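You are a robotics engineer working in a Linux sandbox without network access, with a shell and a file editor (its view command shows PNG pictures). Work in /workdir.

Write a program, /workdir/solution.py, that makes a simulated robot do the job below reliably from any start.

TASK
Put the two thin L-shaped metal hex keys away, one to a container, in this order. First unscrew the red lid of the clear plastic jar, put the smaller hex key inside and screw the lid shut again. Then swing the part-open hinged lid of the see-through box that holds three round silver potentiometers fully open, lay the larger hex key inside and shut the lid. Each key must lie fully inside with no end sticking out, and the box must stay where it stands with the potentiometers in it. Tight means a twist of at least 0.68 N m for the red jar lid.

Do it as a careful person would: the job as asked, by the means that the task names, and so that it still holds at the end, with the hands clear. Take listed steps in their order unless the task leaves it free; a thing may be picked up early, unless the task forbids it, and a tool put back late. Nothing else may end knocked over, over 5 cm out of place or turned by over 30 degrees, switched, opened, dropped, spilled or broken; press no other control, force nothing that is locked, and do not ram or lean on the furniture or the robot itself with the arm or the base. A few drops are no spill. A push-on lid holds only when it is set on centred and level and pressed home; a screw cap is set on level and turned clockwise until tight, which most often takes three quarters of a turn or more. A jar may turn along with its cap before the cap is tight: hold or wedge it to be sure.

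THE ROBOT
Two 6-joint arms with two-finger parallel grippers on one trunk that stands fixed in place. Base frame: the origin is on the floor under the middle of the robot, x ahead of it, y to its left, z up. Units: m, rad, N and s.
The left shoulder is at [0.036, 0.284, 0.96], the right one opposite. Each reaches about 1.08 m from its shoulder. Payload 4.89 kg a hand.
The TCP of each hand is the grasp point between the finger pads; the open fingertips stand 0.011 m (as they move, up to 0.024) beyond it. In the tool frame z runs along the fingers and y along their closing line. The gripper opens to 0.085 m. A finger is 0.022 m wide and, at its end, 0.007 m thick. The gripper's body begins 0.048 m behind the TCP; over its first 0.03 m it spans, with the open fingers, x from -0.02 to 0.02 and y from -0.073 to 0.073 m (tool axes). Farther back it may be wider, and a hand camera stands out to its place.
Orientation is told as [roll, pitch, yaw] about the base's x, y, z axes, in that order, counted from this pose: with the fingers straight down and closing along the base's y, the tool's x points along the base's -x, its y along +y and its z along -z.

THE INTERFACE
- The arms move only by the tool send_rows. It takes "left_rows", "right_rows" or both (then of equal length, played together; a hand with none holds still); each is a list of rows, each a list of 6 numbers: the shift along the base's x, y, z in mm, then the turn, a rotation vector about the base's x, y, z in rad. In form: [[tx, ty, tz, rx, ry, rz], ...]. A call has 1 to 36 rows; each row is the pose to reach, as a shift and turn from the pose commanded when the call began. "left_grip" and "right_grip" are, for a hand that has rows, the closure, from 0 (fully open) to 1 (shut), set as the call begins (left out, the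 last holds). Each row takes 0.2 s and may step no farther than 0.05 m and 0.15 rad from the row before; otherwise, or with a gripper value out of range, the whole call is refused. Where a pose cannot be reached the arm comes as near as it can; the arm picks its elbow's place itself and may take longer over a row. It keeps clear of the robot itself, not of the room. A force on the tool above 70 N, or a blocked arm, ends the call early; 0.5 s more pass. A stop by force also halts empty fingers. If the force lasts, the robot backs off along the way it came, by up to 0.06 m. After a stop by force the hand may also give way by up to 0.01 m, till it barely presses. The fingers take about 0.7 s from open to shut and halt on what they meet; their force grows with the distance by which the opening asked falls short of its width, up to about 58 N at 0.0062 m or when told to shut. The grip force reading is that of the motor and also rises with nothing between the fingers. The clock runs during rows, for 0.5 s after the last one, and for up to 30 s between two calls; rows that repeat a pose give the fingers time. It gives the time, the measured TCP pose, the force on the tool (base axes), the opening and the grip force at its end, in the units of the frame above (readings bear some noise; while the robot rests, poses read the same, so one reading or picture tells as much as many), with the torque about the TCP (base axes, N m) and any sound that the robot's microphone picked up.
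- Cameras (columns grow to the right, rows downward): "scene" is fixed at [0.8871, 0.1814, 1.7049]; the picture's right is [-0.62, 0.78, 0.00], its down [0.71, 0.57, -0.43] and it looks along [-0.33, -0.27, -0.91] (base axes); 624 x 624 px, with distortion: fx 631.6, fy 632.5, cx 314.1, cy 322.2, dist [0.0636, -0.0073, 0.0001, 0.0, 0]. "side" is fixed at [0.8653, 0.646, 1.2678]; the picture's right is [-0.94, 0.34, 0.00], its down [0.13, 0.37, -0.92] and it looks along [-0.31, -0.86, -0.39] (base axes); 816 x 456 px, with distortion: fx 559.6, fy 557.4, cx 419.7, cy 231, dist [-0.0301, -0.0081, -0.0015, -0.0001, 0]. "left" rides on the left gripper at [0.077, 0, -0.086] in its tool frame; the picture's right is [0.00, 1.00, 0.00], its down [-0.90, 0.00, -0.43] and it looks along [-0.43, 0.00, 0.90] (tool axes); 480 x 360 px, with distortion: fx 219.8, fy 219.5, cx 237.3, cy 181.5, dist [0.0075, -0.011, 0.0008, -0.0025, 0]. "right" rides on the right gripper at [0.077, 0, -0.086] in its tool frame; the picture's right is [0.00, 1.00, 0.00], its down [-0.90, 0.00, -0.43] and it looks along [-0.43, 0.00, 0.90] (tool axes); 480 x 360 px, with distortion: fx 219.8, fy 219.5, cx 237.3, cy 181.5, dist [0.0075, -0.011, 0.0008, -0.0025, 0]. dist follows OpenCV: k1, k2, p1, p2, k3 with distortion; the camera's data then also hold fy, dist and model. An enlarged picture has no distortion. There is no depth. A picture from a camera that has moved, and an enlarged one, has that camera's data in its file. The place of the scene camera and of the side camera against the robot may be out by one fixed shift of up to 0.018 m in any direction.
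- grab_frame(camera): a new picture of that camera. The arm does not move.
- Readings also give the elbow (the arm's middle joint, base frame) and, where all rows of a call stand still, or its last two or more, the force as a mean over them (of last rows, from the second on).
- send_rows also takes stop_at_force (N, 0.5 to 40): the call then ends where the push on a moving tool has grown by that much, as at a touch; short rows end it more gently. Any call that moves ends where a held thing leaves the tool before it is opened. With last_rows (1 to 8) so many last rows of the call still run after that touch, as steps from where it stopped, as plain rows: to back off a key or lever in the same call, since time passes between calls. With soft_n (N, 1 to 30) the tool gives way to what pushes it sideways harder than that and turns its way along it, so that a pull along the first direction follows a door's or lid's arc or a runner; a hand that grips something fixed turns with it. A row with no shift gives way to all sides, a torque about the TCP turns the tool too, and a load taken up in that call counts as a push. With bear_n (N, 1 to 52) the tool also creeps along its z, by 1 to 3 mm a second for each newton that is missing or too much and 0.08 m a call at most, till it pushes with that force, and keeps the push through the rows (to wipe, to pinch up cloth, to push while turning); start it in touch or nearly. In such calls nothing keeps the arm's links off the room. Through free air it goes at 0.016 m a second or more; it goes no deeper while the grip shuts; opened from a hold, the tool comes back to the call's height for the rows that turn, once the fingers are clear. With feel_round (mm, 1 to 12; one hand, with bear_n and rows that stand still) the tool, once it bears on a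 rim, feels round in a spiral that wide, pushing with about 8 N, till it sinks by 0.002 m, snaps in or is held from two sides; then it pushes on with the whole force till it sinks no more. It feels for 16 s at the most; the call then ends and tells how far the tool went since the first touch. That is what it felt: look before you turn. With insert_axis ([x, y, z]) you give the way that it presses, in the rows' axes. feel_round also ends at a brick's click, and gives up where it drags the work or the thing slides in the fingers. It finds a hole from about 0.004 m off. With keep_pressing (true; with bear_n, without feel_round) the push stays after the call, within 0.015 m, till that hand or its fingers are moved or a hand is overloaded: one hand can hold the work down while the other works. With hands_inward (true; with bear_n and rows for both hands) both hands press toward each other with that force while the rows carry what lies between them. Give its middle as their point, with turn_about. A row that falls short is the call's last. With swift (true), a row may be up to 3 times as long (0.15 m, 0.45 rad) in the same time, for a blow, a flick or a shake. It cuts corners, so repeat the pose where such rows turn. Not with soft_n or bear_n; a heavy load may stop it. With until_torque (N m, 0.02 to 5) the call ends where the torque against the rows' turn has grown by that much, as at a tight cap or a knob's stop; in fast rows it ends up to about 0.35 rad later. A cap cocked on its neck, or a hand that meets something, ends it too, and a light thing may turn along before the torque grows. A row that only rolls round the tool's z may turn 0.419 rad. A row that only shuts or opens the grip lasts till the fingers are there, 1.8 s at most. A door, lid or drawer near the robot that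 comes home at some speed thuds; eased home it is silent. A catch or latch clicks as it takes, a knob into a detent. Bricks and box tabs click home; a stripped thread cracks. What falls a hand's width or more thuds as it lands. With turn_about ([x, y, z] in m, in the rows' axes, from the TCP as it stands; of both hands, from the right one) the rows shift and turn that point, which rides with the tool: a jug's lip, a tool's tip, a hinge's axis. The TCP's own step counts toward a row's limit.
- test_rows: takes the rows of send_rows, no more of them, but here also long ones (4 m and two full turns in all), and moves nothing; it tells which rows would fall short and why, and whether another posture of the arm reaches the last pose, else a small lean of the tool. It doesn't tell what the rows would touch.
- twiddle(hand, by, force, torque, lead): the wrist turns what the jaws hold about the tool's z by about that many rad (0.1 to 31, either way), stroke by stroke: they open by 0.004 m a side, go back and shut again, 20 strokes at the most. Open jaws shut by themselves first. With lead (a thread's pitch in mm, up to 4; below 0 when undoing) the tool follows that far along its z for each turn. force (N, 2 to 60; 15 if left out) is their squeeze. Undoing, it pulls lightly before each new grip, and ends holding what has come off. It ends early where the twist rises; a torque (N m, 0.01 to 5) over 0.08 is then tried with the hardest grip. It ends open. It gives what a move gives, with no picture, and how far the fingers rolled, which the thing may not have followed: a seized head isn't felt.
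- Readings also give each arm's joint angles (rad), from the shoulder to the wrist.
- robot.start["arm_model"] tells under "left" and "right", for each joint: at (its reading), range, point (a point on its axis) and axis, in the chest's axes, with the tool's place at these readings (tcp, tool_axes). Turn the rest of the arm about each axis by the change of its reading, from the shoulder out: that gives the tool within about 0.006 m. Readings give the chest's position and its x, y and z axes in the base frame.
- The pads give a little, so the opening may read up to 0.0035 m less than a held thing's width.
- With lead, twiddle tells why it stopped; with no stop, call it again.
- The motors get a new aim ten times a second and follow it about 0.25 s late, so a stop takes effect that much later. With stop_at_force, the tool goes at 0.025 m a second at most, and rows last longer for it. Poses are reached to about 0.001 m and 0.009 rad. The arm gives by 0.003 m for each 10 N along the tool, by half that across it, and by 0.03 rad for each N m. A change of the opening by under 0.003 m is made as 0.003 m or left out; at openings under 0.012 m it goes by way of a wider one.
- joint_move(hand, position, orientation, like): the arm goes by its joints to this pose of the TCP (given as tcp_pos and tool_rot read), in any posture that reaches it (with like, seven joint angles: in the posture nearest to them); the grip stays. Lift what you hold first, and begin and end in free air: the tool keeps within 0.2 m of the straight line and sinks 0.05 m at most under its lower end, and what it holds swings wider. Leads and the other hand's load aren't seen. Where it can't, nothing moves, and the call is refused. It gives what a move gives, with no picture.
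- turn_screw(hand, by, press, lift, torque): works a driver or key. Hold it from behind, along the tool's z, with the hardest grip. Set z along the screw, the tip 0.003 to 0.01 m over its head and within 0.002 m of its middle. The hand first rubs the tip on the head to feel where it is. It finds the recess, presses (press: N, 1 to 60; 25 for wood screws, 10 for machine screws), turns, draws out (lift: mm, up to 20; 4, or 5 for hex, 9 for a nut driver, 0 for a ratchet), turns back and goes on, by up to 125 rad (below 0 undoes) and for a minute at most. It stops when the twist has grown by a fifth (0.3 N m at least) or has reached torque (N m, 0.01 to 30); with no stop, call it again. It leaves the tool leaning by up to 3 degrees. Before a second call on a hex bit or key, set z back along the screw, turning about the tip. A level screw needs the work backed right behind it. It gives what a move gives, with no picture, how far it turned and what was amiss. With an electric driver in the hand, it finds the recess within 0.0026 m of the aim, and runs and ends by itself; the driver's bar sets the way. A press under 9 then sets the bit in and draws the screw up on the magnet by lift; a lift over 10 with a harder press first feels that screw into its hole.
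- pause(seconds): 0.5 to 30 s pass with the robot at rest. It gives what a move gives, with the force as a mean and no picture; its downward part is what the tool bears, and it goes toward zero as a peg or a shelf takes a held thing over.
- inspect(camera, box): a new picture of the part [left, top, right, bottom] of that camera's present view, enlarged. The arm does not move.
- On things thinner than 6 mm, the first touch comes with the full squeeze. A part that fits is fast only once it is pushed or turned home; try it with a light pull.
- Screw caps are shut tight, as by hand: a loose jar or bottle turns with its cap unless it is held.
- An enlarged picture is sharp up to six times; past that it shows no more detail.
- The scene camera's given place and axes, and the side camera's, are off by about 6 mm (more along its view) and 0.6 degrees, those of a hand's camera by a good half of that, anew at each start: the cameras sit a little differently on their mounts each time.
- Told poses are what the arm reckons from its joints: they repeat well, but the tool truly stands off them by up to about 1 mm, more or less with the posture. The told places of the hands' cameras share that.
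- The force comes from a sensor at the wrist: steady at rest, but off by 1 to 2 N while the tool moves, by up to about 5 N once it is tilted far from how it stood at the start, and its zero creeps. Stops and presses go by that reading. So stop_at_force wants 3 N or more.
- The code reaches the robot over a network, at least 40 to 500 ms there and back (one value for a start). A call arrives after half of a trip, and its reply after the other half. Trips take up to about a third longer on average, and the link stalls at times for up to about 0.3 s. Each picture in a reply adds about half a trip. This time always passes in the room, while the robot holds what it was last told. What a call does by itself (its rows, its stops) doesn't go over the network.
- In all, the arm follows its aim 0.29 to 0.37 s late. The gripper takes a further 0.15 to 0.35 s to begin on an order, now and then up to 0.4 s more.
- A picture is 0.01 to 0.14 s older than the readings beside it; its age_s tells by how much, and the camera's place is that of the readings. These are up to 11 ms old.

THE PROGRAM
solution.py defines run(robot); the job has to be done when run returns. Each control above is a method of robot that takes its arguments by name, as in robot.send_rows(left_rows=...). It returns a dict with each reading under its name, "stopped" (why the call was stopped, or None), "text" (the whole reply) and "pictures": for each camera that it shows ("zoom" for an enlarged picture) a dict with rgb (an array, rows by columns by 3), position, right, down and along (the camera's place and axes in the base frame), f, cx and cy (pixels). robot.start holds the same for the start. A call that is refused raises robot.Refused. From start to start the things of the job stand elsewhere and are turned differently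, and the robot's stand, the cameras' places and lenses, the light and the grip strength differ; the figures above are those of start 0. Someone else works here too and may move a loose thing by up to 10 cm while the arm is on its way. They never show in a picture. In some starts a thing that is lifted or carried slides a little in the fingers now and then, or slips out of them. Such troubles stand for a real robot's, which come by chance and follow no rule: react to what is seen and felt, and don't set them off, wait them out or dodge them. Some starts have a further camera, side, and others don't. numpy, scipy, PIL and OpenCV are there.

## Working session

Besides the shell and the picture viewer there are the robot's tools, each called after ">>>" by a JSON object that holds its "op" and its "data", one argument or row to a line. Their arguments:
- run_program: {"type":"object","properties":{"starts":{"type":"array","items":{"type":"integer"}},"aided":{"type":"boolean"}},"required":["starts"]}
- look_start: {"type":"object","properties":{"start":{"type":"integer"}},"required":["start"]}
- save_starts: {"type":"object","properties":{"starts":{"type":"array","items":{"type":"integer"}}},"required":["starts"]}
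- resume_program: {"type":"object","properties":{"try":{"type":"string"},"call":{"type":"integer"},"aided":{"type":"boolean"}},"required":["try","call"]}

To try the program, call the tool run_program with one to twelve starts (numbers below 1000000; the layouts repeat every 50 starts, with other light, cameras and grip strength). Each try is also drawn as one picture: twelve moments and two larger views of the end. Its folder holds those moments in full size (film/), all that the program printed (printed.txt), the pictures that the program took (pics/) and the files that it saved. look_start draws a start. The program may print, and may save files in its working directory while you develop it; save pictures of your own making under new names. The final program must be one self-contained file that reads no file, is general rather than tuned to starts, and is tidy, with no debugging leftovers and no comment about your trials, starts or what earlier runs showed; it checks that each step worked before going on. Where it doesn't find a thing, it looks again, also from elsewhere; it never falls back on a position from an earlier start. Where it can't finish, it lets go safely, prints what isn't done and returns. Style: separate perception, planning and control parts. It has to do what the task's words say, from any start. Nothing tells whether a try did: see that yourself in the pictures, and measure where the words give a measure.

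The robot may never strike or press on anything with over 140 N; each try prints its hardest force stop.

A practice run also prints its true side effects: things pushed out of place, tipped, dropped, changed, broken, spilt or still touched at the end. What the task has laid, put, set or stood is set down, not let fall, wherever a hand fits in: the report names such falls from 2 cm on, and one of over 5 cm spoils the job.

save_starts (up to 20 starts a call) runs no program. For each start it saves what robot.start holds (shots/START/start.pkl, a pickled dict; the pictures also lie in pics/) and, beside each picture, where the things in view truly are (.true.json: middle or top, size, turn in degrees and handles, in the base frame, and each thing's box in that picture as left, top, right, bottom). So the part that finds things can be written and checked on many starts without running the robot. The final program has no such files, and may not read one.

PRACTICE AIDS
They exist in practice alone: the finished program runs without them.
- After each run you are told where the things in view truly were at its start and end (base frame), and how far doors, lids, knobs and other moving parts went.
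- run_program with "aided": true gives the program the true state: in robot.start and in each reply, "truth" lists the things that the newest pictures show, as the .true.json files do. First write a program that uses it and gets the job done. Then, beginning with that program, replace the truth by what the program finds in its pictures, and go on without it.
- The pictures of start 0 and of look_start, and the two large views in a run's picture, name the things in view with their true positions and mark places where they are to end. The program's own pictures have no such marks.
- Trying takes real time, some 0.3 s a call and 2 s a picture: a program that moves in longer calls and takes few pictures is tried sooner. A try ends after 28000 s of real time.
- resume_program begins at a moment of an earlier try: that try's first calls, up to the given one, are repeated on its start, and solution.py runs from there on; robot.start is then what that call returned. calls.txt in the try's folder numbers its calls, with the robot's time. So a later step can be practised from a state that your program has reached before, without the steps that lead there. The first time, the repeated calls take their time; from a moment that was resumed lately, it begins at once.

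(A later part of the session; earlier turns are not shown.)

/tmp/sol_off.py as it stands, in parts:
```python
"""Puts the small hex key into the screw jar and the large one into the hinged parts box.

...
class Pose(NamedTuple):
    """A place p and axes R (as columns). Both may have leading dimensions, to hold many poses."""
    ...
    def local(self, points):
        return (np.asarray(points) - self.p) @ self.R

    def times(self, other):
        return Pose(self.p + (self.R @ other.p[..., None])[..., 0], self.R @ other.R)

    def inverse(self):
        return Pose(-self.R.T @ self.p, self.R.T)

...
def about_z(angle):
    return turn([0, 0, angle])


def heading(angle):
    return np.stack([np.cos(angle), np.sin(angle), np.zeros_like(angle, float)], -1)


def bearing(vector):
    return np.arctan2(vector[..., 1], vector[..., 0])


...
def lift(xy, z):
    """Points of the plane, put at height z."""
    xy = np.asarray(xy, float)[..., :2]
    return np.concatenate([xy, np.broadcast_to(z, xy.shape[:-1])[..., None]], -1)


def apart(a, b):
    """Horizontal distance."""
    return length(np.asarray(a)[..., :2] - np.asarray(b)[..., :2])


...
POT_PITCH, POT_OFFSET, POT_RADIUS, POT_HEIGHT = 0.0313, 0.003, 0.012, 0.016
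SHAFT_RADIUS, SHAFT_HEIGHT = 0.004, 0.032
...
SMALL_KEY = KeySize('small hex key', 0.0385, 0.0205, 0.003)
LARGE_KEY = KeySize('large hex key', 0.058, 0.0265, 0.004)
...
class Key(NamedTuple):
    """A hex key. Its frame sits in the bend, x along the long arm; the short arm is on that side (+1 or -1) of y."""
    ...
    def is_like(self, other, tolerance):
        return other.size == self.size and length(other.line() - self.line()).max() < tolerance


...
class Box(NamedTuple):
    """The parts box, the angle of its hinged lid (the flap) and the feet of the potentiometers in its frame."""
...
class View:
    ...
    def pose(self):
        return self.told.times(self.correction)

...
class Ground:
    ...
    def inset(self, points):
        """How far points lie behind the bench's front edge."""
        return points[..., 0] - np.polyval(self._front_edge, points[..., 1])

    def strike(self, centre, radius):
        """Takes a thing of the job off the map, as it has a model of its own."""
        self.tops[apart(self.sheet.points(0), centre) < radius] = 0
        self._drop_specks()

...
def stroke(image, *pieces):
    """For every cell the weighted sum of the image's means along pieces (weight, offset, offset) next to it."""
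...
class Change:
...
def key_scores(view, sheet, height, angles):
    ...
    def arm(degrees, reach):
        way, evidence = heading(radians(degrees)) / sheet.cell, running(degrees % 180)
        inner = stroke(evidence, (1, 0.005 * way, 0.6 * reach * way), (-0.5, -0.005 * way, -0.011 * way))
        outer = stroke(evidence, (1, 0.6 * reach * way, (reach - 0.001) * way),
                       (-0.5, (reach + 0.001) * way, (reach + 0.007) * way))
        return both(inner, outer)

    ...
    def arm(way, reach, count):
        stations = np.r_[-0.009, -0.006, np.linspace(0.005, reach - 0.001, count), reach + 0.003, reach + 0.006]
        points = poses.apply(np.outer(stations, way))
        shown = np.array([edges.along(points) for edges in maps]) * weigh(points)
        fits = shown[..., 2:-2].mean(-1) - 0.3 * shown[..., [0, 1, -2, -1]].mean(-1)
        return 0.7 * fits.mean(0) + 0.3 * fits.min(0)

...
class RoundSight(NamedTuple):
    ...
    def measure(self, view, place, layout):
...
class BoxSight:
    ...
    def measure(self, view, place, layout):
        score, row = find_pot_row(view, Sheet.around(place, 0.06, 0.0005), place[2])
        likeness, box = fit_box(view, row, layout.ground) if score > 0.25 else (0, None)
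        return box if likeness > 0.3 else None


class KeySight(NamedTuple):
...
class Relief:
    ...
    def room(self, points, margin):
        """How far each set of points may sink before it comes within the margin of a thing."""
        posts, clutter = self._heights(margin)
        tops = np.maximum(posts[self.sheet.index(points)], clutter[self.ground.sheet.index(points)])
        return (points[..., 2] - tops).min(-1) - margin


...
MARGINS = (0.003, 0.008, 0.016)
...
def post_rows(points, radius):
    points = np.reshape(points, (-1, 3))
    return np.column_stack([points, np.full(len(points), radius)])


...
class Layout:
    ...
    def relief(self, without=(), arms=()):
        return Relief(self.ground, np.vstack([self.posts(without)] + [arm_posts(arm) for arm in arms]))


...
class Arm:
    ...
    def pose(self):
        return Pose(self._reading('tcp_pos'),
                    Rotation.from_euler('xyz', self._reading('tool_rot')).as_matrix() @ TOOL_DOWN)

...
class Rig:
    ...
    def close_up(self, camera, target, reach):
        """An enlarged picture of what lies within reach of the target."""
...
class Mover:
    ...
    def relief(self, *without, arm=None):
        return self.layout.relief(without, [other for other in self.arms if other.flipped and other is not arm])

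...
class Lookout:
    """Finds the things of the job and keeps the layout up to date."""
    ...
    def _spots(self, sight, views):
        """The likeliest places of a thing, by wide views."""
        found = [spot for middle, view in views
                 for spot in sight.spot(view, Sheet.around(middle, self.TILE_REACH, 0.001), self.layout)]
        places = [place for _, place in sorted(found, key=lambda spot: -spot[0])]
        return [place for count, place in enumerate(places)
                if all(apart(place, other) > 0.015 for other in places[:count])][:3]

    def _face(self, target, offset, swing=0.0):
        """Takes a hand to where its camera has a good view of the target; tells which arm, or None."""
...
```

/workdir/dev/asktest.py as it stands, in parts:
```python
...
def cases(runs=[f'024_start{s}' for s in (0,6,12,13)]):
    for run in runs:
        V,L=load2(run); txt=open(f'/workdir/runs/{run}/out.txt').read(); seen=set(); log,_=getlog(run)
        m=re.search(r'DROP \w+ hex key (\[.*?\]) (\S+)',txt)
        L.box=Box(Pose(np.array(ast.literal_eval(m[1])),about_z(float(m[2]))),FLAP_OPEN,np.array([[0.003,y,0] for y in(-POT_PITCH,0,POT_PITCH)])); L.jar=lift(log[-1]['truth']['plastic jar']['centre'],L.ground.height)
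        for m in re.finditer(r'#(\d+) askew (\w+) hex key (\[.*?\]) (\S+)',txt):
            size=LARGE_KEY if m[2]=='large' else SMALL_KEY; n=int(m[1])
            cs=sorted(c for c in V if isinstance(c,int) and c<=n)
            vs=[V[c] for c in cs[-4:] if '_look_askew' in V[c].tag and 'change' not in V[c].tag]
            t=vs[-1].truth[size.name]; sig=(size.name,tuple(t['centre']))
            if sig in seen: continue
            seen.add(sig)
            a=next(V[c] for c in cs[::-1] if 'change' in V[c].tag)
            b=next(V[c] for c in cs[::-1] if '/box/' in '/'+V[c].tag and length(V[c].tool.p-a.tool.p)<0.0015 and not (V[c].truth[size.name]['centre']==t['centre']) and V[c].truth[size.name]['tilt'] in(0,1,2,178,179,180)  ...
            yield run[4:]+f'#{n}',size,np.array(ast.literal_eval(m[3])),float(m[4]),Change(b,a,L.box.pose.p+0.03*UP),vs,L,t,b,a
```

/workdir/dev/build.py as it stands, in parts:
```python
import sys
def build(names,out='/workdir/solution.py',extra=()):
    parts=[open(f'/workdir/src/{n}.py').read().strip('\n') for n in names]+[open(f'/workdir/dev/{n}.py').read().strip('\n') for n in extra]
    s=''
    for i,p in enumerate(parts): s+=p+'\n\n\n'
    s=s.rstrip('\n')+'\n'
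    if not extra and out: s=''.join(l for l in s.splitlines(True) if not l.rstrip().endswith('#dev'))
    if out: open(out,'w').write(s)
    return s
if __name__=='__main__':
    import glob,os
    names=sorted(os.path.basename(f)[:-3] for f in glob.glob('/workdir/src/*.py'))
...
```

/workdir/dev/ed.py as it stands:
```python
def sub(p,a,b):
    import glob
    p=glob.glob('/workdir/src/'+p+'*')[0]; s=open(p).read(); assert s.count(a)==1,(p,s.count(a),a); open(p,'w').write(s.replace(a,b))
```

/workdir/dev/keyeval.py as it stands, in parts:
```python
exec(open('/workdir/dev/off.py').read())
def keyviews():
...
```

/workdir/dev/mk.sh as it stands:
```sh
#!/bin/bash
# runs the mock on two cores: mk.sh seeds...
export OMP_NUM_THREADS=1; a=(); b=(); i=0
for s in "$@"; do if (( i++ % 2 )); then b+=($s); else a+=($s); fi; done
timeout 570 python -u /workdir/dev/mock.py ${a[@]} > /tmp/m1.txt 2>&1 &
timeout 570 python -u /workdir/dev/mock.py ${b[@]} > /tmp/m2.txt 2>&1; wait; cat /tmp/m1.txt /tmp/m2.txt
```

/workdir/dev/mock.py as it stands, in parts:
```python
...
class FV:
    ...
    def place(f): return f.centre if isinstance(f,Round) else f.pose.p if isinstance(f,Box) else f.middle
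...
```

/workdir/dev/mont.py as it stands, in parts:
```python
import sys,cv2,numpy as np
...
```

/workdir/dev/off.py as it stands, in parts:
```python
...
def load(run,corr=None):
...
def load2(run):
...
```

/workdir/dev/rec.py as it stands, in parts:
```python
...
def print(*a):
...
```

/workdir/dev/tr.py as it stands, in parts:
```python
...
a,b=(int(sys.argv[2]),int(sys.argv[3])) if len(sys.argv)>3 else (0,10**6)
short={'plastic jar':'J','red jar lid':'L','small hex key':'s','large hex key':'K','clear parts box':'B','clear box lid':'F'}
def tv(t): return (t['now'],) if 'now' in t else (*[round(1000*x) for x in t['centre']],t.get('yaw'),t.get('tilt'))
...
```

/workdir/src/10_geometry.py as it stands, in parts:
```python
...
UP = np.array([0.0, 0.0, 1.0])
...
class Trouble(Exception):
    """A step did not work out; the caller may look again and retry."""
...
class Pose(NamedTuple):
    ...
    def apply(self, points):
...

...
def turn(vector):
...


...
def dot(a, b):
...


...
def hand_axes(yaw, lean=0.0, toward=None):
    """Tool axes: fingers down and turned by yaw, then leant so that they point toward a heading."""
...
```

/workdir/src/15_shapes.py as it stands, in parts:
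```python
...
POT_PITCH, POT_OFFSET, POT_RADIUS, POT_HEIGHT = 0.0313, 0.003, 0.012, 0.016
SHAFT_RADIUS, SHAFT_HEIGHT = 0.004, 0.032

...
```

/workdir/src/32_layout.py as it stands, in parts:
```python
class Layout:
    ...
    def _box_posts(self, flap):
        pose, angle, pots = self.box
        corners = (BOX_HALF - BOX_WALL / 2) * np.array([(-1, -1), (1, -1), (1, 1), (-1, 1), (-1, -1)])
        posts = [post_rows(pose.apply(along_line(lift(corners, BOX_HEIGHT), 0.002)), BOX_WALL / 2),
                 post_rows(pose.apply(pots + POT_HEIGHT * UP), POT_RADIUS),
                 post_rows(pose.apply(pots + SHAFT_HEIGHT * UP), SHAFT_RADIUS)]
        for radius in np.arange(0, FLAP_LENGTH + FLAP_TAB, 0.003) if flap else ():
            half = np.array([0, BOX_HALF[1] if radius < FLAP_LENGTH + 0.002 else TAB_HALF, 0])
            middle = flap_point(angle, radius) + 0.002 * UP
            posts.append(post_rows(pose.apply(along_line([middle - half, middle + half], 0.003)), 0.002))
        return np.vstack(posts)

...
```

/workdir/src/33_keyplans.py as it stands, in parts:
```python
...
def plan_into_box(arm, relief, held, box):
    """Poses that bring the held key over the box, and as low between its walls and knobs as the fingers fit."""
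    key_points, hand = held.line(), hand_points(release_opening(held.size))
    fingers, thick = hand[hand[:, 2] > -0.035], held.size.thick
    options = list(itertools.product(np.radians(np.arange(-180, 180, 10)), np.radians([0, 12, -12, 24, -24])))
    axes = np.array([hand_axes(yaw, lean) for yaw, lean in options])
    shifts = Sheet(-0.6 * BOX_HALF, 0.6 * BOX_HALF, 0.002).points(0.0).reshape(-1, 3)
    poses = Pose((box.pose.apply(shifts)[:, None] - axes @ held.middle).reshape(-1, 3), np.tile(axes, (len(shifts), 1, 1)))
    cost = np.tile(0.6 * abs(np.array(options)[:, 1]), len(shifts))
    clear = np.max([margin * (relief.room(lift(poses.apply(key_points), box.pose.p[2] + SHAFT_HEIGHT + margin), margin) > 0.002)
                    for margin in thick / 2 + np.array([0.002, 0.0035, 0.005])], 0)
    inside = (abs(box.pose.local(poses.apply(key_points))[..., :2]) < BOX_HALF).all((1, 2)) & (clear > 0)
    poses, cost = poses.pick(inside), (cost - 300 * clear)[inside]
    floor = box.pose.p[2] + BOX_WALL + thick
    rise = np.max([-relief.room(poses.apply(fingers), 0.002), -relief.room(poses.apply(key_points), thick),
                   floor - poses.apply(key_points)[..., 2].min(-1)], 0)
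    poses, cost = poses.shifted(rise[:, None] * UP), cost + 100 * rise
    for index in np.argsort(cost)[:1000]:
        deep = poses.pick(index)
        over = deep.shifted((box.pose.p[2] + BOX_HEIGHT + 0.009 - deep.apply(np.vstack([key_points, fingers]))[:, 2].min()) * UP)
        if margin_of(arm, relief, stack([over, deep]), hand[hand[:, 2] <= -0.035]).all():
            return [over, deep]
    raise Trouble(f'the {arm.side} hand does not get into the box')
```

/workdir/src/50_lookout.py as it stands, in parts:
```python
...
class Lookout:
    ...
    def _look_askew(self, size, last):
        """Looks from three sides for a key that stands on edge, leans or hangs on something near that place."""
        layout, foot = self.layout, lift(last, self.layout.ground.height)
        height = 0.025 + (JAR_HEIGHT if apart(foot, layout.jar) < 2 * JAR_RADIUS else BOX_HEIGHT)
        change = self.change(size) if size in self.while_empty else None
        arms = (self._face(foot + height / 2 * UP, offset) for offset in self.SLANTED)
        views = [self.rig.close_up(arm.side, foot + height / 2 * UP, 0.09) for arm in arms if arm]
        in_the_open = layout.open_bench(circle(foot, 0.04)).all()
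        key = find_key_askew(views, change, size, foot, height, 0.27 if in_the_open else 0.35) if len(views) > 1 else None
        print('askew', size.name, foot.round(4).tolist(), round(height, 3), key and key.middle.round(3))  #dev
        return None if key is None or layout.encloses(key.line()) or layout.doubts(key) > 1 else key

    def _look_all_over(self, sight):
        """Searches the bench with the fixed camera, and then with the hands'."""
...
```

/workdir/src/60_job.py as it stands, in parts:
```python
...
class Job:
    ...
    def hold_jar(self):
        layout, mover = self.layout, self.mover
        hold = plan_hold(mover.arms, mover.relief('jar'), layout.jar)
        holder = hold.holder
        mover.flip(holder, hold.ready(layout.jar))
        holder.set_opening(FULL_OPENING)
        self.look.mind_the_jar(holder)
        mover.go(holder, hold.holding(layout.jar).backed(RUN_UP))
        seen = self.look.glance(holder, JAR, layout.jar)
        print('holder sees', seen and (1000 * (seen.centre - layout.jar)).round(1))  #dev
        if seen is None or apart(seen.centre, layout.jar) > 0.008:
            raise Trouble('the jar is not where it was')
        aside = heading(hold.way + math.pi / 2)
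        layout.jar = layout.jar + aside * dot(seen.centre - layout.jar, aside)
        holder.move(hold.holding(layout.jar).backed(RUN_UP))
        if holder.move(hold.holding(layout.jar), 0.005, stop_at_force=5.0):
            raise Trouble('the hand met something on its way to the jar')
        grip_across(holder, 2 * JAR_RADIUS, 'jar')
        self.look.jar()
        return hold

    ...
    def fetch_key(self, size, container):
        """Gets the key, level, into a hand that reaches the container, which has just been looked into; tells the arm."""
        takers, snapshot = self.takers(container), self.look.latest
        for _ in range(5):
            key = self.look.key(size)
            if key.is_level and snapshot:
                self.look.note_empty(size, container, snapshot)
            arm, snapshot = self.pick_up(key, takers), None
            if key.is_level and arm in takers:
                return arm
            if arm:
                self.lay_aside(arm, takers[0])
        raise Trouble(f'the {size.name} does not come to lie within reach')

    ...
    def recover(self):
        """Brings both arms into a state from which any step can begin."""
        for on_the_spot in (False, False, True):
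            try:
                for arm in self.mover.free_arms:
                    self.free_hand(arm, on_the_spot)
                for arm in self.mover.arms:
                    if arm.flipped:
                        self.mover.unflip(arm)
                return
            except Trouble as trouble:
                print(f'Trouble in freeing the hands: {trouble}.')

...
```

```bash
cd /workdir && cat > /tmp/a9.py <<'E'
exec(open('dev/off.py').read())
def truekey(t,size):
    off={SMALL_KEY:(14.5,6.5),LARGE_KEY:(22.7,8)}[size]
    R=about_z(radians(t['yaw']+147)); return Key(size,1,Pose(lift(np.array(t['centre'])-R@np.array([*off,0])/1000,0.86+size.thick/2),R))
runs=[f.split('/')[1] for f in sorted(glob.glob('runs/02[2356]*/log.pkl'))]
o=''
for run in runs[int(sys.argv[1])::2]:
    V,L=load2(run); S=[v for v in V.values() if 'everything/_scene_views' in v.tag][:4]
    T=S[0].truth
    if len(S)<4 or 'small hex key' not in T: continue
    ground=L.ground; row = lift(np.column_stack([np.zeros(4), 0.22 * (np.arange(4) - 1.7)]), ground.height)
    tiles = row + np.outer(0.13 - ground.inset(row), heading(0.0))
    L.jar=lift(T['plastic jar']['centre'],ground.height); ground.strike(L.jar,0.06); b=lift(T['clear parts box']['centre'],ground.height); ground.strike(b,0.08)
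    L.box=Box(Pose(b,np.eye(3)),0.87,np.zeros((3,3)))
    o+=run[1:].replace('_start','_')
    for size in (LARGE_KEY,SMALL_KEY):
        k=truekey(T[size.name],size); sp=Lookout._spots(type('o',(),dict(TILE_REACH=0.17,layout=L)),KeySight(size),list(zip(tiles,S)))
        o+=' '+str(next((i for i,p in enumerate(sp) if apart(p,k.middle)<0.02),'-'))
    o+=' | '
print(o)
E
export OMP_NUM_THREADS=1; time (python /tmp/a9.py 0 & python /tmp/a9.py 1; wait)
python - <<'E'
exec(open('dev/ed.py').read())
sub('23','''        inner = stroke(evidence, (1, 0.005 * way, 0.6 * reach * way), (-0.5, -0.005 * way, -0.011 * way))
        outer = stroke(evidence, (1, 0.6 * reach * way, (reach - 0.001) * way),
                       (-0.5, (reach + 0.001) * way, (reach + 0.007) * way))''','''        inner = stroke(evidence, (1, 0.005 * way, 0.72 * reach * way), (-0.5, -0.005 * way, -0.011 * way))
        outer = stroke(evidence, (1, 0.72 * reach * way, (reach - 0.001) * way),
                       (-0.8, (reach + 0.002) * way, (reach + 0.008) * way))''')
sub('23','** 0.35','** 0.4')
E
time (python /tmp/a9.py 0 & sleep 1; python /tmp/a9.py 1; wait)
```

```text
22_10 0 0 | 22_3 0 0 | 22_9 0 0 | 23_11 0 0 | 23_13 0 0 | 23_18 0 0 | 23_6 0 0 | 25_12 0 0 | 25_19 0 0 | 26_58 0 1 | 26_72 0 0 | 26_77 0 0 | 26_96 0 0 | 26_98 0 0 | 
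22_1 0 0 | 22_2 0 0 | 22_4 0 0 | 23_0 0 0 | 23_12 0 0 | 23_14 0 0 | 23_19 0 0 | 25_0 0 0 | 25_13 0 0 | 26_55 0 0 | 26_65 0 0 | 26_76 0 2 | 26_89 0 0 | 26_97 0 0 | 
22_1 0 0 | 22_2 0 0 | 22_4 0 0 | 23_0 0 0 | 23_12 0 0 | 23_14 0 0 | 23_19 0 0 | 25_0 0 0 | 25_13 0 0 | 26_55 0 0 | 26_65 0 0 | 26_76 0 2 | 26_89 0 0 | 26_97 0 0 | 
22_10 0 0 | 22_3 0 0 | 22_9 0 0 | 23_11 0 0 | 23_13 0 0 | 23_18 0 0 | 23_6 0 0 | 25_12 0 0 | 25_19 0 0 | 26_58 0 1 | 26_72 0 1 | 26_77 0 0 | 26_96 0 1 | 26_98 0 0 | 
real	0m55.417s
user	1m48.593s
sys	0m0.933s

real	0m57.713s
user	1m51.671s
sys	0m0.599s
```

```bash
cd /workdir && export OMP_NUM_THREADS=1; python - <<'E'
exec(open('dev/ed.py').read())
sub('23','(-0.8, (reach + 0.002) * way, (reach + 0.008) * way)','(-0.6, (reach + 0.002) * way, (reach + 0.008) * way)')
sub('23','** 0.4','** 0.35')
E
(python /tmp/a9.py 0 & sleep 1; python /tmp/a9.py 1; wait); python dev/keyeval.py | head -8
```

```text
22_10 0 0 | 22_3 0 0 | 22_9 0 0 | 23_11 0 0 | 23_13 0 0 | 23_18 0 0 | 23_6 0 0 | 25_12 0 0 | 25_19 0 0 | 26_58 0 1 | 26_72 0 0 | 26_77 0 0 | 26_96 0 0 | 26_98 0 0 | 
22_1 0 0 | 22_2 0 0 | 22_4 0 0 | 23_0 0 0 | 23_12 0 0 | 23_14 0 0 | 23_19 0 0 | 25_0 0 0 | 25_13 0 0 | 26_55 0 0 | 26_65 0 0 | 26_76 0 2 | 26_89 0 0 | 26_97 0 0 | 
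small 139 right pct [0.17 0.33 0.37 0.46 0.5 ] ratio pct [0.38 0.43 0.53 0.56 0.62 0.67 0.72 1.29]
large 86 right pct [0.13 0.23 0.4  0.48 0.53] ratio pct [0.58 0.61 0.72 0.76 0.84 0.91 1.16 1.7 ]
('022_start2', 194, 'large', False) [0.23 0.4 ]
('023_start14', 57, 'large', False) [0.23 0.31]
('023_start6', 96, 'small', False) [0.17 0.21]
('026_start58', 210, 'large', True) [0.13 0.15]
('018_start6', 95, 'small', False) [0.2 0.2]
('023_start11', 40, 'large', False) [0.44 0.41]
```

```bash
cd /workdir && export OMP_NUM_THREADS=1; cat > /tmp/b1.py <<'E'
__name__='x'
exec(open('dev/keyeval.py').read())
class FL:
    lid_is_loose=False
    def __init__(s,h): s.ground=type('g',(),dict(height=h))
    def open_bench(s,p): return True
    def doubts(s,k): return 0
rows=[]
for i,(run,v,k,h) in enumerate(keyviews()):
    if i%2!=int(sys.argv[1]): continue
    r=KeySight(k.size).measure(v,lift(k.middle,h),FL(h))
    if r is None: rows.append((run,v.call,k.size is LARGE_KEY,None)); continue
    e=k.pose.inverse().times(r.pose)
    rows.append((run,v.call,k.size is LARGE_KEY,[*(1000*k.pose.local(r.middle)-1000*k.pose.local(k.middle))[:2],math.degrees(bearing(e.R[:,0])),r.side]))
pickle.dump(rows,open(f'/tmp/ke{sys.argv[1]}.pkl','wb'))
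E
cat > /tmp/b2.py <<'E'
import pickle,numpy as np
np.set_printoptions(suppress=True,linewidth=200)
rows=sum((pickle.load(open(f'/tmp/ke{p}.pkl','rb')) for p in(0,1)),[])
print('none',[(r[0],r[1]) for r in rows if r[3] is None])
for L in (False,True):
    E=np.array([r[3] for r in rows if r[2]==L and r[3]]); m=np.median(E,0); print('large' if L else 'small',len(E),'median',m.round(1),'pct abs dev 50/90/98/100'); print(np.percentile(abs(E-m),[50,90,98,100],axis=0).round(1).T[:3])
    print([(r[0],r[1],np.round(r[3],1).tolist()) for r in rows if r[2]==L and r[3] and (abs(np.array(r[3])-m)>[3,3,5,0]).any()])
E
time (python /tmp/b1.py 0 & sleep 1; python /tmp/b1.py 1; wait); python /tmp/b2.py
```

```text
none [('018_start6', 95), ('022_start2', 194), ('023_start6', 96), ('026_start58', 210)]
small 137 median [ 0.1  0.6 -1.   1. ] pct abs dev 50/90/98/100
[[ 0.8  1.8  2.6  3.9]
 [ 0.8  2.3  2.7  3.2]
 [ 1.   3.   4.3 10. ]]
[('020_start7', 113, [-2.2, 2.9, -11.0, 1.0]), ('022_start10', 44, [-1.9, 3.4, -9.0, 1.0]), ('023_start18', 43, [4.0, -0.1, 0.0, 1.0]), ('026_start76', 111, [1.9, -2.6, 1.0, 1.0]), ('026_start97', 43, [1.5, 2.1, -6.0, 1.0]), ('022_start4', 103, [-3.7, -1.6, 3.0, 1.0]), ('026_start77', 123, [1.0, 3.6, -2.0, 1.0])]
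large 84 median [-0.7  0.4  0.   1. ] pct abs dev 50/90/98/100
[[ 0.9  2.7  4.1 21.6]
 [ 1.6  2.8  3.4 11.8]
 [ 1.5  3.   4.3 87. ]]
[('018_start10', 41, [2.7, -1.6, 2.0, 1.0]), ('026_start77', 40, [0.0, 3.9, 0.0, 1.0]), ('026_start89', 212, [2.1, 3.4, -2.0, 1.0]), ('026_start96', 41, [2.9, -1.5, 2.0, 1.0]), ('022_start10', 42, [3.3, -1.9, 2.0, 1.0]), ('023_start0', 41, [3.4, -0.3, -1.0, 1.0]), ('023_start12', 41, [0.4, -2.8, 0.0, 1.0]), ('023_start13', 41, [-0.5, -2.7, -2.0, 1.0]), ('023_start14', 57, [20.9, 12.2, 87.0, 1.0]), ('023_start19', 41, [-1.4, 3.6, -2.0, 1.0]), ('026_start55', 209, [3.4, -0.3, -2.0, 1.0]), ('026_start58', 263, [0.8, -3.0, 0.0, 1.0]), ('026_start96', 193, [2.8, -0.8, 1.0, 1.0]), ('026_start98', 41, [3.3, -0.7, 0.0, 1.0])]
real	0m35.758s
user	1m8.273s
sys	0m1.338s
```

```bash
cd /workdir && python - <<'E'
exec(open('dev/ed.py').read())
sub('15','SHAFT_RADIUS, SHAFT_HEIGHT = 0.004, 0.032','SHAFT_RADIUS, SHAFT_HEIGHT, TERMINALS = 0.004, 0.032, np.array([-0.008, 0.0, 0.0])')
sub('32','''                 post_rows(pose.apply(pots + POT_HEIGHT * UP), POT_RADIUS),''','''                 post_rows(pose.apply(np.vstack([pots, pots + TERMINALS]) + POT_HEIGHT * UP), POT_RADIUS),''')
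sub('33','''"""Poses that bring the held key over the box, and as low between its walls and knobs as the fingers fit."""''','''"""Poses that bring the held key, level, over the box, and as low between its walls and knobs as the fingers fit."""''')
sub('33','''np.radians([0, 12, -12, 24, -24])))
    axes = np.array([hand_axes(yaw, lean) for yaw, lean in options])''','''np.radians([0, 10, -10])))
    axes = np.array([about_z(yaw) @ held.pose.R.T @ turn(np.array([0, tilt, 0])) for yaw, tilt in options])''')
sub('33','cost = np.tile(0.6 * abs(','cost = np.tile(5 * abs(')
sub('33','-relief.room(poses.apply(fingers), 0.002)','-relief.room(poses.apply(fingers), MARGINS[0])')
sub('60','''        if seen is None or apart(seen.centre, layout.jar) > 0.008:
            raise Trouble('the jar is not where it was')
        aside = heading(hold.way + math.pi / 2)
        layout.jar = layout.jar + aside * dot(seen.centre - layout.jar, aside)''','''        aside = heading(hold.way + math.pi / 2)
        if seen is None or apart(seen.centre, layout.jar) > 0.02 or abs(dot(seen.centre - layout.jar, aside)) > 0.008:
            raise Trouble('the jar is not where it was')
        layout.jar = layout.jar + aside * dot(seen.centre - layout.jar, aside)''')
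sub('60','''            if key.is_level and snapshot:''','''            if snapshot and (key.is_level or size not in self.look.while_empty):''')
sub('50','''        """Looks from three sides for a key that stands on edge, leans or hangs on something near that place."""''','''        """Looks from three sides for a key near that place, which may stand on edge, lean or hang on something."""''')
sub('50','''        change = self.change(size) if size in self.while_empty else None
        arms = (self._face(foot + height / 2 * UP, offset) for offset in self.SLANTED)
        views = [self.rig.close_up(arm.side, foot + height / 2 * UP, 0.09) for arm in arms if arm]
''','''        arms = (self._face(foot + height / 2 * UP, offset) for offset in self.SLANTED)
        views = [self.rig.close_up(arm.side, foot + height / 2 * UP, 0.09) for arm in arms if arm]
        level = filter(None, (KeySight(size).measure(view, foot, layout) for view in views))
        for key, other in itertools.combinations(level, 2):
            if key.is_like(other, 0.004):
                return key
        change = self.change(size) if size in self.while_empty else None
''')
E
cat src/10_geometry.py | sed -n 1,126p; cat dev/mock.py
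```

```text
# ======================================================================================
# Geometry
# ======================================================================================

UP = np.array([0.0, 0.0, 1.0])
TOOL_DOWN = np.diag([-1.0, 1.0, -1.0])


class Trouble(Exception):
    """A step did not work out; the caller may look again and retry."""


class Missing(Trouble):
    """A thing is not to be seen anywhere."""


class Pose(NamedTuple):
    """A place p and axes R (as columns). Both may have leading dimensions, to hold many poses."""
    p: np.ndarray
    R: np.ndarray

    def apply(self, points):
        points = np.asarray(points, float)
        if self.p.ndim == 1:
            return points @ self.R.T + self.p
        return points @ self.R.swapaxes(-1, -2) + self.p[..., None, :]

    def local(self, points):
        return (np.asarray(points) - self.p) @ self.R

    def times(self, other):
        return Pose(self.p + (self.R @ other.p[..., None])[..., 0], self.R @ other.R)

    def inverse(self):
        return Pose(-self.R.T @ self.p, self.R.T)

    def shifted(self, by):
        return Pose(self.p + by, self.R)

    def backed(self, distance):
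        return Pose(self.p - distance * self.R[..., 2], self.R)

    def pick(self, index):
        return Pose(self.p[index], self.R[index])


def stack(poses):
    return Pose(np.array([pose.p for pose in poses]), np.array([pose.R for pose in poses]))


def turn(vector):
    return cv2.Rodrigues(np.asarray(vector, float))[0]


def turn_vector(R):
    return Rotation.from_matrix(R).as_rotvec()


def about_z(angle):
    return turn([0, 0, angle])


def heading(angle):
    return np.stack([np.cos(angle), np.sin(angle), np.zeros_like(angle, float)], -1)


def bearing(vector):
    return np.arctan2(vector[..., 1], vector[..., 0])


def wrap(angle):
    return (angle + math.pi) % math.tau - math.pi


def dot(a, b):
    return (a * b).sum(-1)


def length(vector):
    return np.linalg.norm(vector, axis=-1)


def unit(vector):
    return vector / length(vector)[..., None]


def lift(xy, z):
    """Points of the plane, put at height z."""
    xy = np.asarray(xy, float)[..., :2]
    return np.concatenate([xy, np.broadcast_to(z, xy.shape[:-1])[..., None]], -1)


def apart(a, b):
    """Horizontal distance."""
    return length(np.asarray(a)[..., :2] - np.asarray(b)[..., :2])


def seen_against(eye, points, height):
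    """Where on a level plane these points appear to an eye."""
    return eye + (points - eye) * (height - eye[2]) / (points[..., 2:] - eye[2])


def circle(centre, radius, count=48):
    return centre + radius * heading(np.arange(count) * math.tau / count)


def along_line(corners, step):
    """Points at most a step apart along a chain of straight pieces."""
    corners = np.asarray(corners, float)
    pieces = [np.linspace(a, b, math.ceil(length(b - a) / step), endpoint=False)
              for a, b in zip(corners[:-1], corners[1:])]
    return np.vstack(pieces + [corners[-1:]])


def between(a, b, step, angle_step=0.1):
    """The poses of the straight way from a (left out) to b."""
    shift, rotation = b.p - a.p, turn_vector(b.R @ a.R.T)
    count = max(1, math.ceil(max(length(shift) / step, length(rotation) / angle_step)))
    return [Pose(a.p + shift * t, turn(rotation * t) @ a.R) for t in np.arange(1, count + 1) / count]


def hand_axes(yaw, lean=0.0, toward=None):
    """Tool axes: fingers down and turned by yaw, then leant so that they point toward a heading."""
    toward = yaw if toward is None else toward
    return turn(-lean * heading(toward + math.pi / 2)) @ about_z(yaw) @ TOOL_DOWN

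# kinematic stand-in for the robot and the sights: tests planners and control flow offline
exec(open('/workdir/dev/world.py').read())
import traceback,builtins
SLIP=float(os.environ.get('SLIP',0)); MOVE=os.environ.get('MOVE'); VERB=os.environ.get('V')
class Mock:
    class Refused(Exception): pass
    def __init__(s,n):
        rig,s.T=world(n%50); s.start=rig.robot.start; s.r={k:v for k,v in s.start.items() if k!='pictures'}; s.rng=np.random.default_rng(n)
        s.P={k:a.pose for k,a in rig.arms.items()}; s.chain={k:a.chain for k,a in rig.arms.items()}; s.w={'left':0.085,'right':0.085}; s.held={'left':None,'right':None}
        T=s.T; T.lid=T.jar+SHUT_JAR_HEIGHT*UP; s.turned=4.7; s.n=0; s.tq=0; s.inside={}; s.rows=0; s.move_at=s.rng.integers(15,100) if MOVE else -1; s.carry=[]
    def out(s,stopped=None):
        s.n+=1
        for k,p in s.P.items():
            s.r[k+'_tcp_pos']=p.p; s.r[k+'_tool_rot']=Rotation.from_matrix(p.R@TOOL_DOWN).as_euler('xyz'); s.r[k+'_width']=s.w[k]; s.r[k+'_ft_torque']=[0,0,s.tq]
        return {**s.r,'stopped':stopped,'text':''}
    def joint_move(s,hand,position,orientation,like):
        s.P[hand]=Pose(np.array(position),Rotation.from_euler('xyz',orientation).as_matrix()@TOOL_DOWN); return s.out()
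    def fall(s,size,scatter=0):
        T=s.T; key=T.keys.pop(size)
        for _ in range(50):
            d=lift(s.rng.normal(size=2)*scatter,0.0); m=key.middle+d
            if apart(m,T.jar)<0.03 or (abs(T.box.pose.local(m)[:2])<BOX_HALF).all(): s.inside[size]=key; s.drop=key.middle[2]-0.86; return
            floor=T.lid[2] if T.lid is not None and not T.jar_covered and apart(m,T.lid)<LID_RADIUS else 0.86
            k2=key._replace(pose=Pose(lift(key.pose.p+d,floor+size.thick/2),about_z(bearing(key.pose.R[:,0])+s.rng.normal()*scatter*30)))
            if not scatter or T.relief().room(k2.line()+0.004*UP,0.002)>0: break
        T.keys[size]=k2
    def move_jar(s):
        T=s.T
        for _ in range(200):
            d=s.rng.uniform(0.05,0.1)*heading(s.rng.uniform(0,7)); c=T.jar+d
            if T.ground.inset(c)>0.06 and T.relief(('jar',)).room(circle(c+0.02*UP*0,0.04)+0.0151*UP*0+0.0105*UP,0.01)>0 and all(apart(p.p,c)>0.1 or p.p[2]>1.0 for p in s.P.values()):
                if T.jar_covered: T.lid=T.lid+d
                T.jar=c; print('MOVED',s.n,c.round(3)); return
    def send_rows(s,**kw):
        k='left' if 'left_rows' in kw else 'right'; rows=np.array(kw[k+'_rows']); T=s.T; p0=s.P[k]; stopped=None; s.rows+=len(rows)
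        if 0<s.move_at<=s.n and len(rows)>8 and 'jar' not in s.held.values() and not any(a.flipped and apart(a.pose.p,T.jar)<0.06 for a in JOB[0].mover.arms): s.move_jar(); s.move_at=-1
        assert 1<=len(rows)<=36,len(rows)
        R=[turn(r[3:]) for r in np.vstack([np.zeros(6),rows])]
        assert length(np.diff(np.vstack([np.zeros(3),rows[:,:3]]),axis=0)).max()<=50
        for a,b in zip(R,R[1:]):
            v=turn_vector(b@a.T); assert length(v)<=0.15 or (length(np.cross(v,p0.R[:,2]))<0.003 and length(v)<0.419),v
        if k+'_grip' in kw:
            w=(1-kw[k+'_grip'])*0.085; h=s.held[k]
            if w>s.w[k] and h:
                s.held[k]=None; s.tq=0
                if isinstance(h,tuple) and isinstance(h[0],KeySize): s.fall(h[0])
            elif w<s.w[k]:
                if p0.R[2,2]>-0.5 and apart(p0.p,T.jar)<0.008: w=0.0796; s.held[k]='jar'
                elif length(p0.p-T.jar-JAR_HEIGHT*UP)<0.002 and 'put_jar_back' in [f.name for f in traceback.extract_stack()]: w=0.068; s.held[k]=('JAR',T.jar-p0.p,T.jar_covered); print('MOVED back')
                elif length(p0.p-T.lid)<0.008: w=0.073; s.held[k]=('lid',T.lid-p0.p)
                elif w==0:
                    for size,key in T.keys.items():
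                        q=p0.local(key.pose.apply(key.skeleton(0.001)))
                        if ((abs(q[:,0])<0.011)&(abs(q[:,1])<s.w[k]/2)&(q[:,2]<fingertip(0.003)+0.001)&(q[:,2]>-0.01)).any():
                            ways=[key.pose.R@heading(a) for a in(0.,KEY_BEND)]; sk=min((wrap(2*(bearing(p0.R[:,1])+math.pi/2-bearing(x)))/2 for x in ways),key=abs)
                            c=key.line()[abs(p0.local(key.line())[:,:2]).sum(1).argmin()]
                            kp=Pose(c+about_z(sk)@(key.pose.p-c),about_z(sk)@key.pose.R)
                            w=size.thick; s.held[k]=(size,p0.inverse().times(kp))
            s.w[k]=w
        h=s.held[k]; iskey=isinstance(h,tuple) and isinstance(h[0],KeySize)
        slip=s.rng.integers(len(rows)) if iskey and len(rows)>8 and 'stop_at_force' not in kw and s.rng.random()<SLIP*(0.2 if p0.inverse().times(T.keys[h[0]].pose).R[2,0]**2>0.3 else 1) else -1
        rel=T.relief(('flap','jar' if 'jar' in s.held.values() or apart(p0.p,T.jar)<0.075 else '','lid',*T.keys)); skin=hand_points(s.w[k]); worst=1
        for i,r in enumerate(rows):
            p=Pose(p0.p+r[:3]/1000,turn(r[3:])@p0.R); pts=p.apply(skin)
            if 'stop_at_force' in kw:
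                low=pts[:,2].min(); floor=0.86
                if h and h[0]=='lid': low=p.p[2]+h[1][2]-LID_HEIGHT; floor=0.86+(0.0735 if apart(p.p,T.jar)<0.01 else 0)
                elif h and h[0]=='JAR': low=p.p[2]+h[1][2]
                elif apart(p.p,T.box.pose.p)<0.04 and not h and T.box.angle<0.1: floor=0.898
                elif T.lid is not None and not T.jar_covered and s.w[k]<0.03:
                    on=apart(pts,T.lid)<LID_RADIUS
                    if on.any() and pts[on,2].min()<T.lid[2]: low,floor=pts[on,2].min(),T.lid[2]
                if low<floor and r[2]<0: p=p.shifted((floor-low)*UP); stopped='touch'
            else:
                room=min(rel.room(np.vstack([pts]+([p.times(h[1]).apply(T.keys[h[0]].skeleton())] if iskey else [])),0.0),pts[:,2].min()-0.859); worst=min(worst,room)
            if s.chain[k].solve(p,JOB[0].mover.arms[k=='right'].flipped if JOB else False)[1]<-0.02 and JOB: print('UNREACH',s.n,p.p.round(3))
            if h and h[0]=='lid' and apart(p.p,T.jar)<0.01 and p.p[2]<0.96:
                d=-turn_vector(p.R@s.P[k].R.T)[2]; s.turned=max(0,s.turned+d); s.tq=max(0,(s.turned-4.7)*20)*(d>=0)
                if 'until_torque' in kw and s.tq>0.5: stopped='tight'; s.turned=4.72
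            s.P[k]=p
            if iskey: T.keys[h[0]]=T.keys[h[0]]._replace(pose=p.times(h[1])); s.carry.append((h[0].name[0],*T.keys[h[0]].middle))
            if i==slip: s.fall(h[0],0.015); s.held[k]=h=None; s.w[k]=0.0; stopped='left the tool'
            if stopped: break
        if worst<0: print('BUMP',s.n,round(worst,3),[f.name for f in traceback.extract_stack()][-9:-4])
        if h and h[0]=='lid': T.lid=p.p+h[1]
        if h and h[0]=='JAR':
            T.jar=p.p+h[1]
            if h[2]: T.lid=T.jar+SHUT_JAR_HEIGHT*UP
        if VERB: builtins.print(s.n,k,len(rows),(1000*p.p).round(0),round(1000*s.w[k]),stopped or '',[f.name for f in traceback.extract_stack()][-9:-3])
        return s.out(stopped)
PF=Job.push_flap; JI=Job.__init__; JOB=[]
def ji(self,*a): JI(self,*a); JOB[:]=[self]
Job.__init__=ji
class FV:
    def __init__(s,c): s.camera=c
def patch(m):
    T=m.T; g=globals(); JOB.clear()
    def sv(rig):
        for arm in rig.arms.values():
            arm.set_opening(0.02)
            for pose in [park_pose(arm)]+survey_poses(arm)+[park_pose(arm)]: arm.follow(thinned(sweep(arm,pose),0.04))
        return T.ground
    m.pics=0
    def cu(self,c,*a): m.pics+=1; return FV(c)
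    g['survey']=sv; Rig.close_up=cu
    def truth(sight):
        if sight is JAR: return Round(T.lid,True) if T.jar_covered else Round(T.jar+RING_HEIGHT*UP,False)
        if sight is LOOSE_LID: return None if T.jar_covered else Round(T.lid,True)
        if sight is BOX: return T.box
        return T.keys.get(sight.size)
    def place(f): return f.centre if isinstance(f,Round) else f.pose.p if isinstance(f,Box) else f.middle
    def spots(self,sight,views): f=truth(sight); return [] if f is None else [lift(place(f),0.86)]
    def measure(sight,view,p,layout): f=truth(sight); return f if f is not None and apart(place(f),p)<0.025 else None
    RoundSight.measure=BoxSight.measure=KeySight.measure=measure
    g['still_there']=lambda view,top: bool(min(apart(top,T.jar),apart(top,T.lid))<0.005)
    class Ch:
        def __init__(s,*a): pass
        def area(s,holds,h): return 4e-4*((LARGE_KEY if holds.__name__=='in_box' else SMALL_KEY) in m.inside)
    g['Change']=Ch; g['find_key_askew']=lambda *a: None
    def pf(self,arm,poses):
        PF(self,arm,poses); T.box=T.box._replace(angle=FLAP_OPEN if poses[-1].p[0]>poses[0].p[0] else 0.0)
    Job.push_flap=pf; Lookout._spots=spots
if __name__=='__main__':
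  for n in (map(int,sys.argv[1:]) if sys.argv[1:] else range(50)):
    m=Mock(n); patch(m); t=time.time(); lines=[]
    print=lambda *a: (lines.append(' '.join(map(str,a))),VERB and builtins.print(*a))
    try: run(m); res=''
    except Exception as e: res=' '.join(traceback.format_exc().split())[-200:]
    builtins.print(n,m.n,'calls',m.pics,'pics',m.rows,'rows %.0fs'%(time.time()-t),len(m.inside),res,[l.replace('Trouble with ','')[:110] for l in dict.fromkeys(lines) if any(w in l for w in('rouble','BUMP','UNREACH','MOVED')) and 'left the tool' not in l][:6] or '',[l[:40] for l in lines if 'ot done' in l] or '',flush=True)
```

```bash
cd /workdir && python - <<'E'
exec(open('dev/ed.py').read())
sub('33','turn(np.array([0, tilt, 0]))','turn([0, tilt, 0])')
sub('60','''            except Trouble as trouble:
                print(f'Trouble with "{name}": {trouble}.')''','''            except (Trouble, ValueError) as trouble:
                print(f'Trouble with "{name}": {trouble}.')''')
E
time dev/mk.sh $(seq 0 49) | awk '{ if (NF>10) print; else printf "%s:%s ", $1,$2 }'
```

```text
0:168 2:162 4:175 6:167 8:191 10 170 calls 38 pics 1549 rows 9s 2  ['UNREACH 87 [ 0.911 -0.246  0.942]', 'UNREACH 87 [ 0.911 -0.241  0.953]', 'UNREACH 87 [ 0.911 -0.236  0.964]', 'UNREACH 87 [ 0.911 -0.23   0.975]', 'UNREACH 87 [ 0.909 -0.225  0.984]'] 
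12:169 14:163 16:168 18:167 20:166 22:189 24:168 26:166 28 169 calls 38 pics 1510 rows 8s 2  ['UNREACH 86 [ 0.911 -0.246  0.942]', 'UNREACH 86 [ 0.911 -0.241  0.953]', 'UNREACH 86 [ 0.911 -0.236  0.964]', 'UNREACH 86 [ 0.911 -0.23   0.975]', 'UNREACH 86 [ 0.909 -0.225  0.984]'] 
30:168 32:167 34:165 36:168 38:166 40:165 42:166 44:168 46:186 48:168 1:166 3:167 5:189 7:162 9:167 11:173 13 171 calls 38 pics 1568 rows 9s 2  ['UNREACH 87 [ 0.911 -0.246  0.942]', 'UNREACH 87 [ 0.911 -0.241  0.953]', 'UNREACH 87 [ 0.911 -0.236  0.964]', 'UNREACH 87 [ 0.911 -0.23   0.975]', 'UNREACH 87 [ 0.909 -0.225  0.984]'] 
15:190 17:168 19:169 21:163 23:166 25:168 27:184 29:172 31:164 33:167 35:170 37:168 39:183 41:170 43:165 45:172 47:170 49:166 
real	3m23.985s
user	6m35.708s
sys	0m5.272s
```

```bash
cd /workdir && python dev/build.py rec && wc -l solution.py
```

```text
2492 lines
2491 solution.py
```

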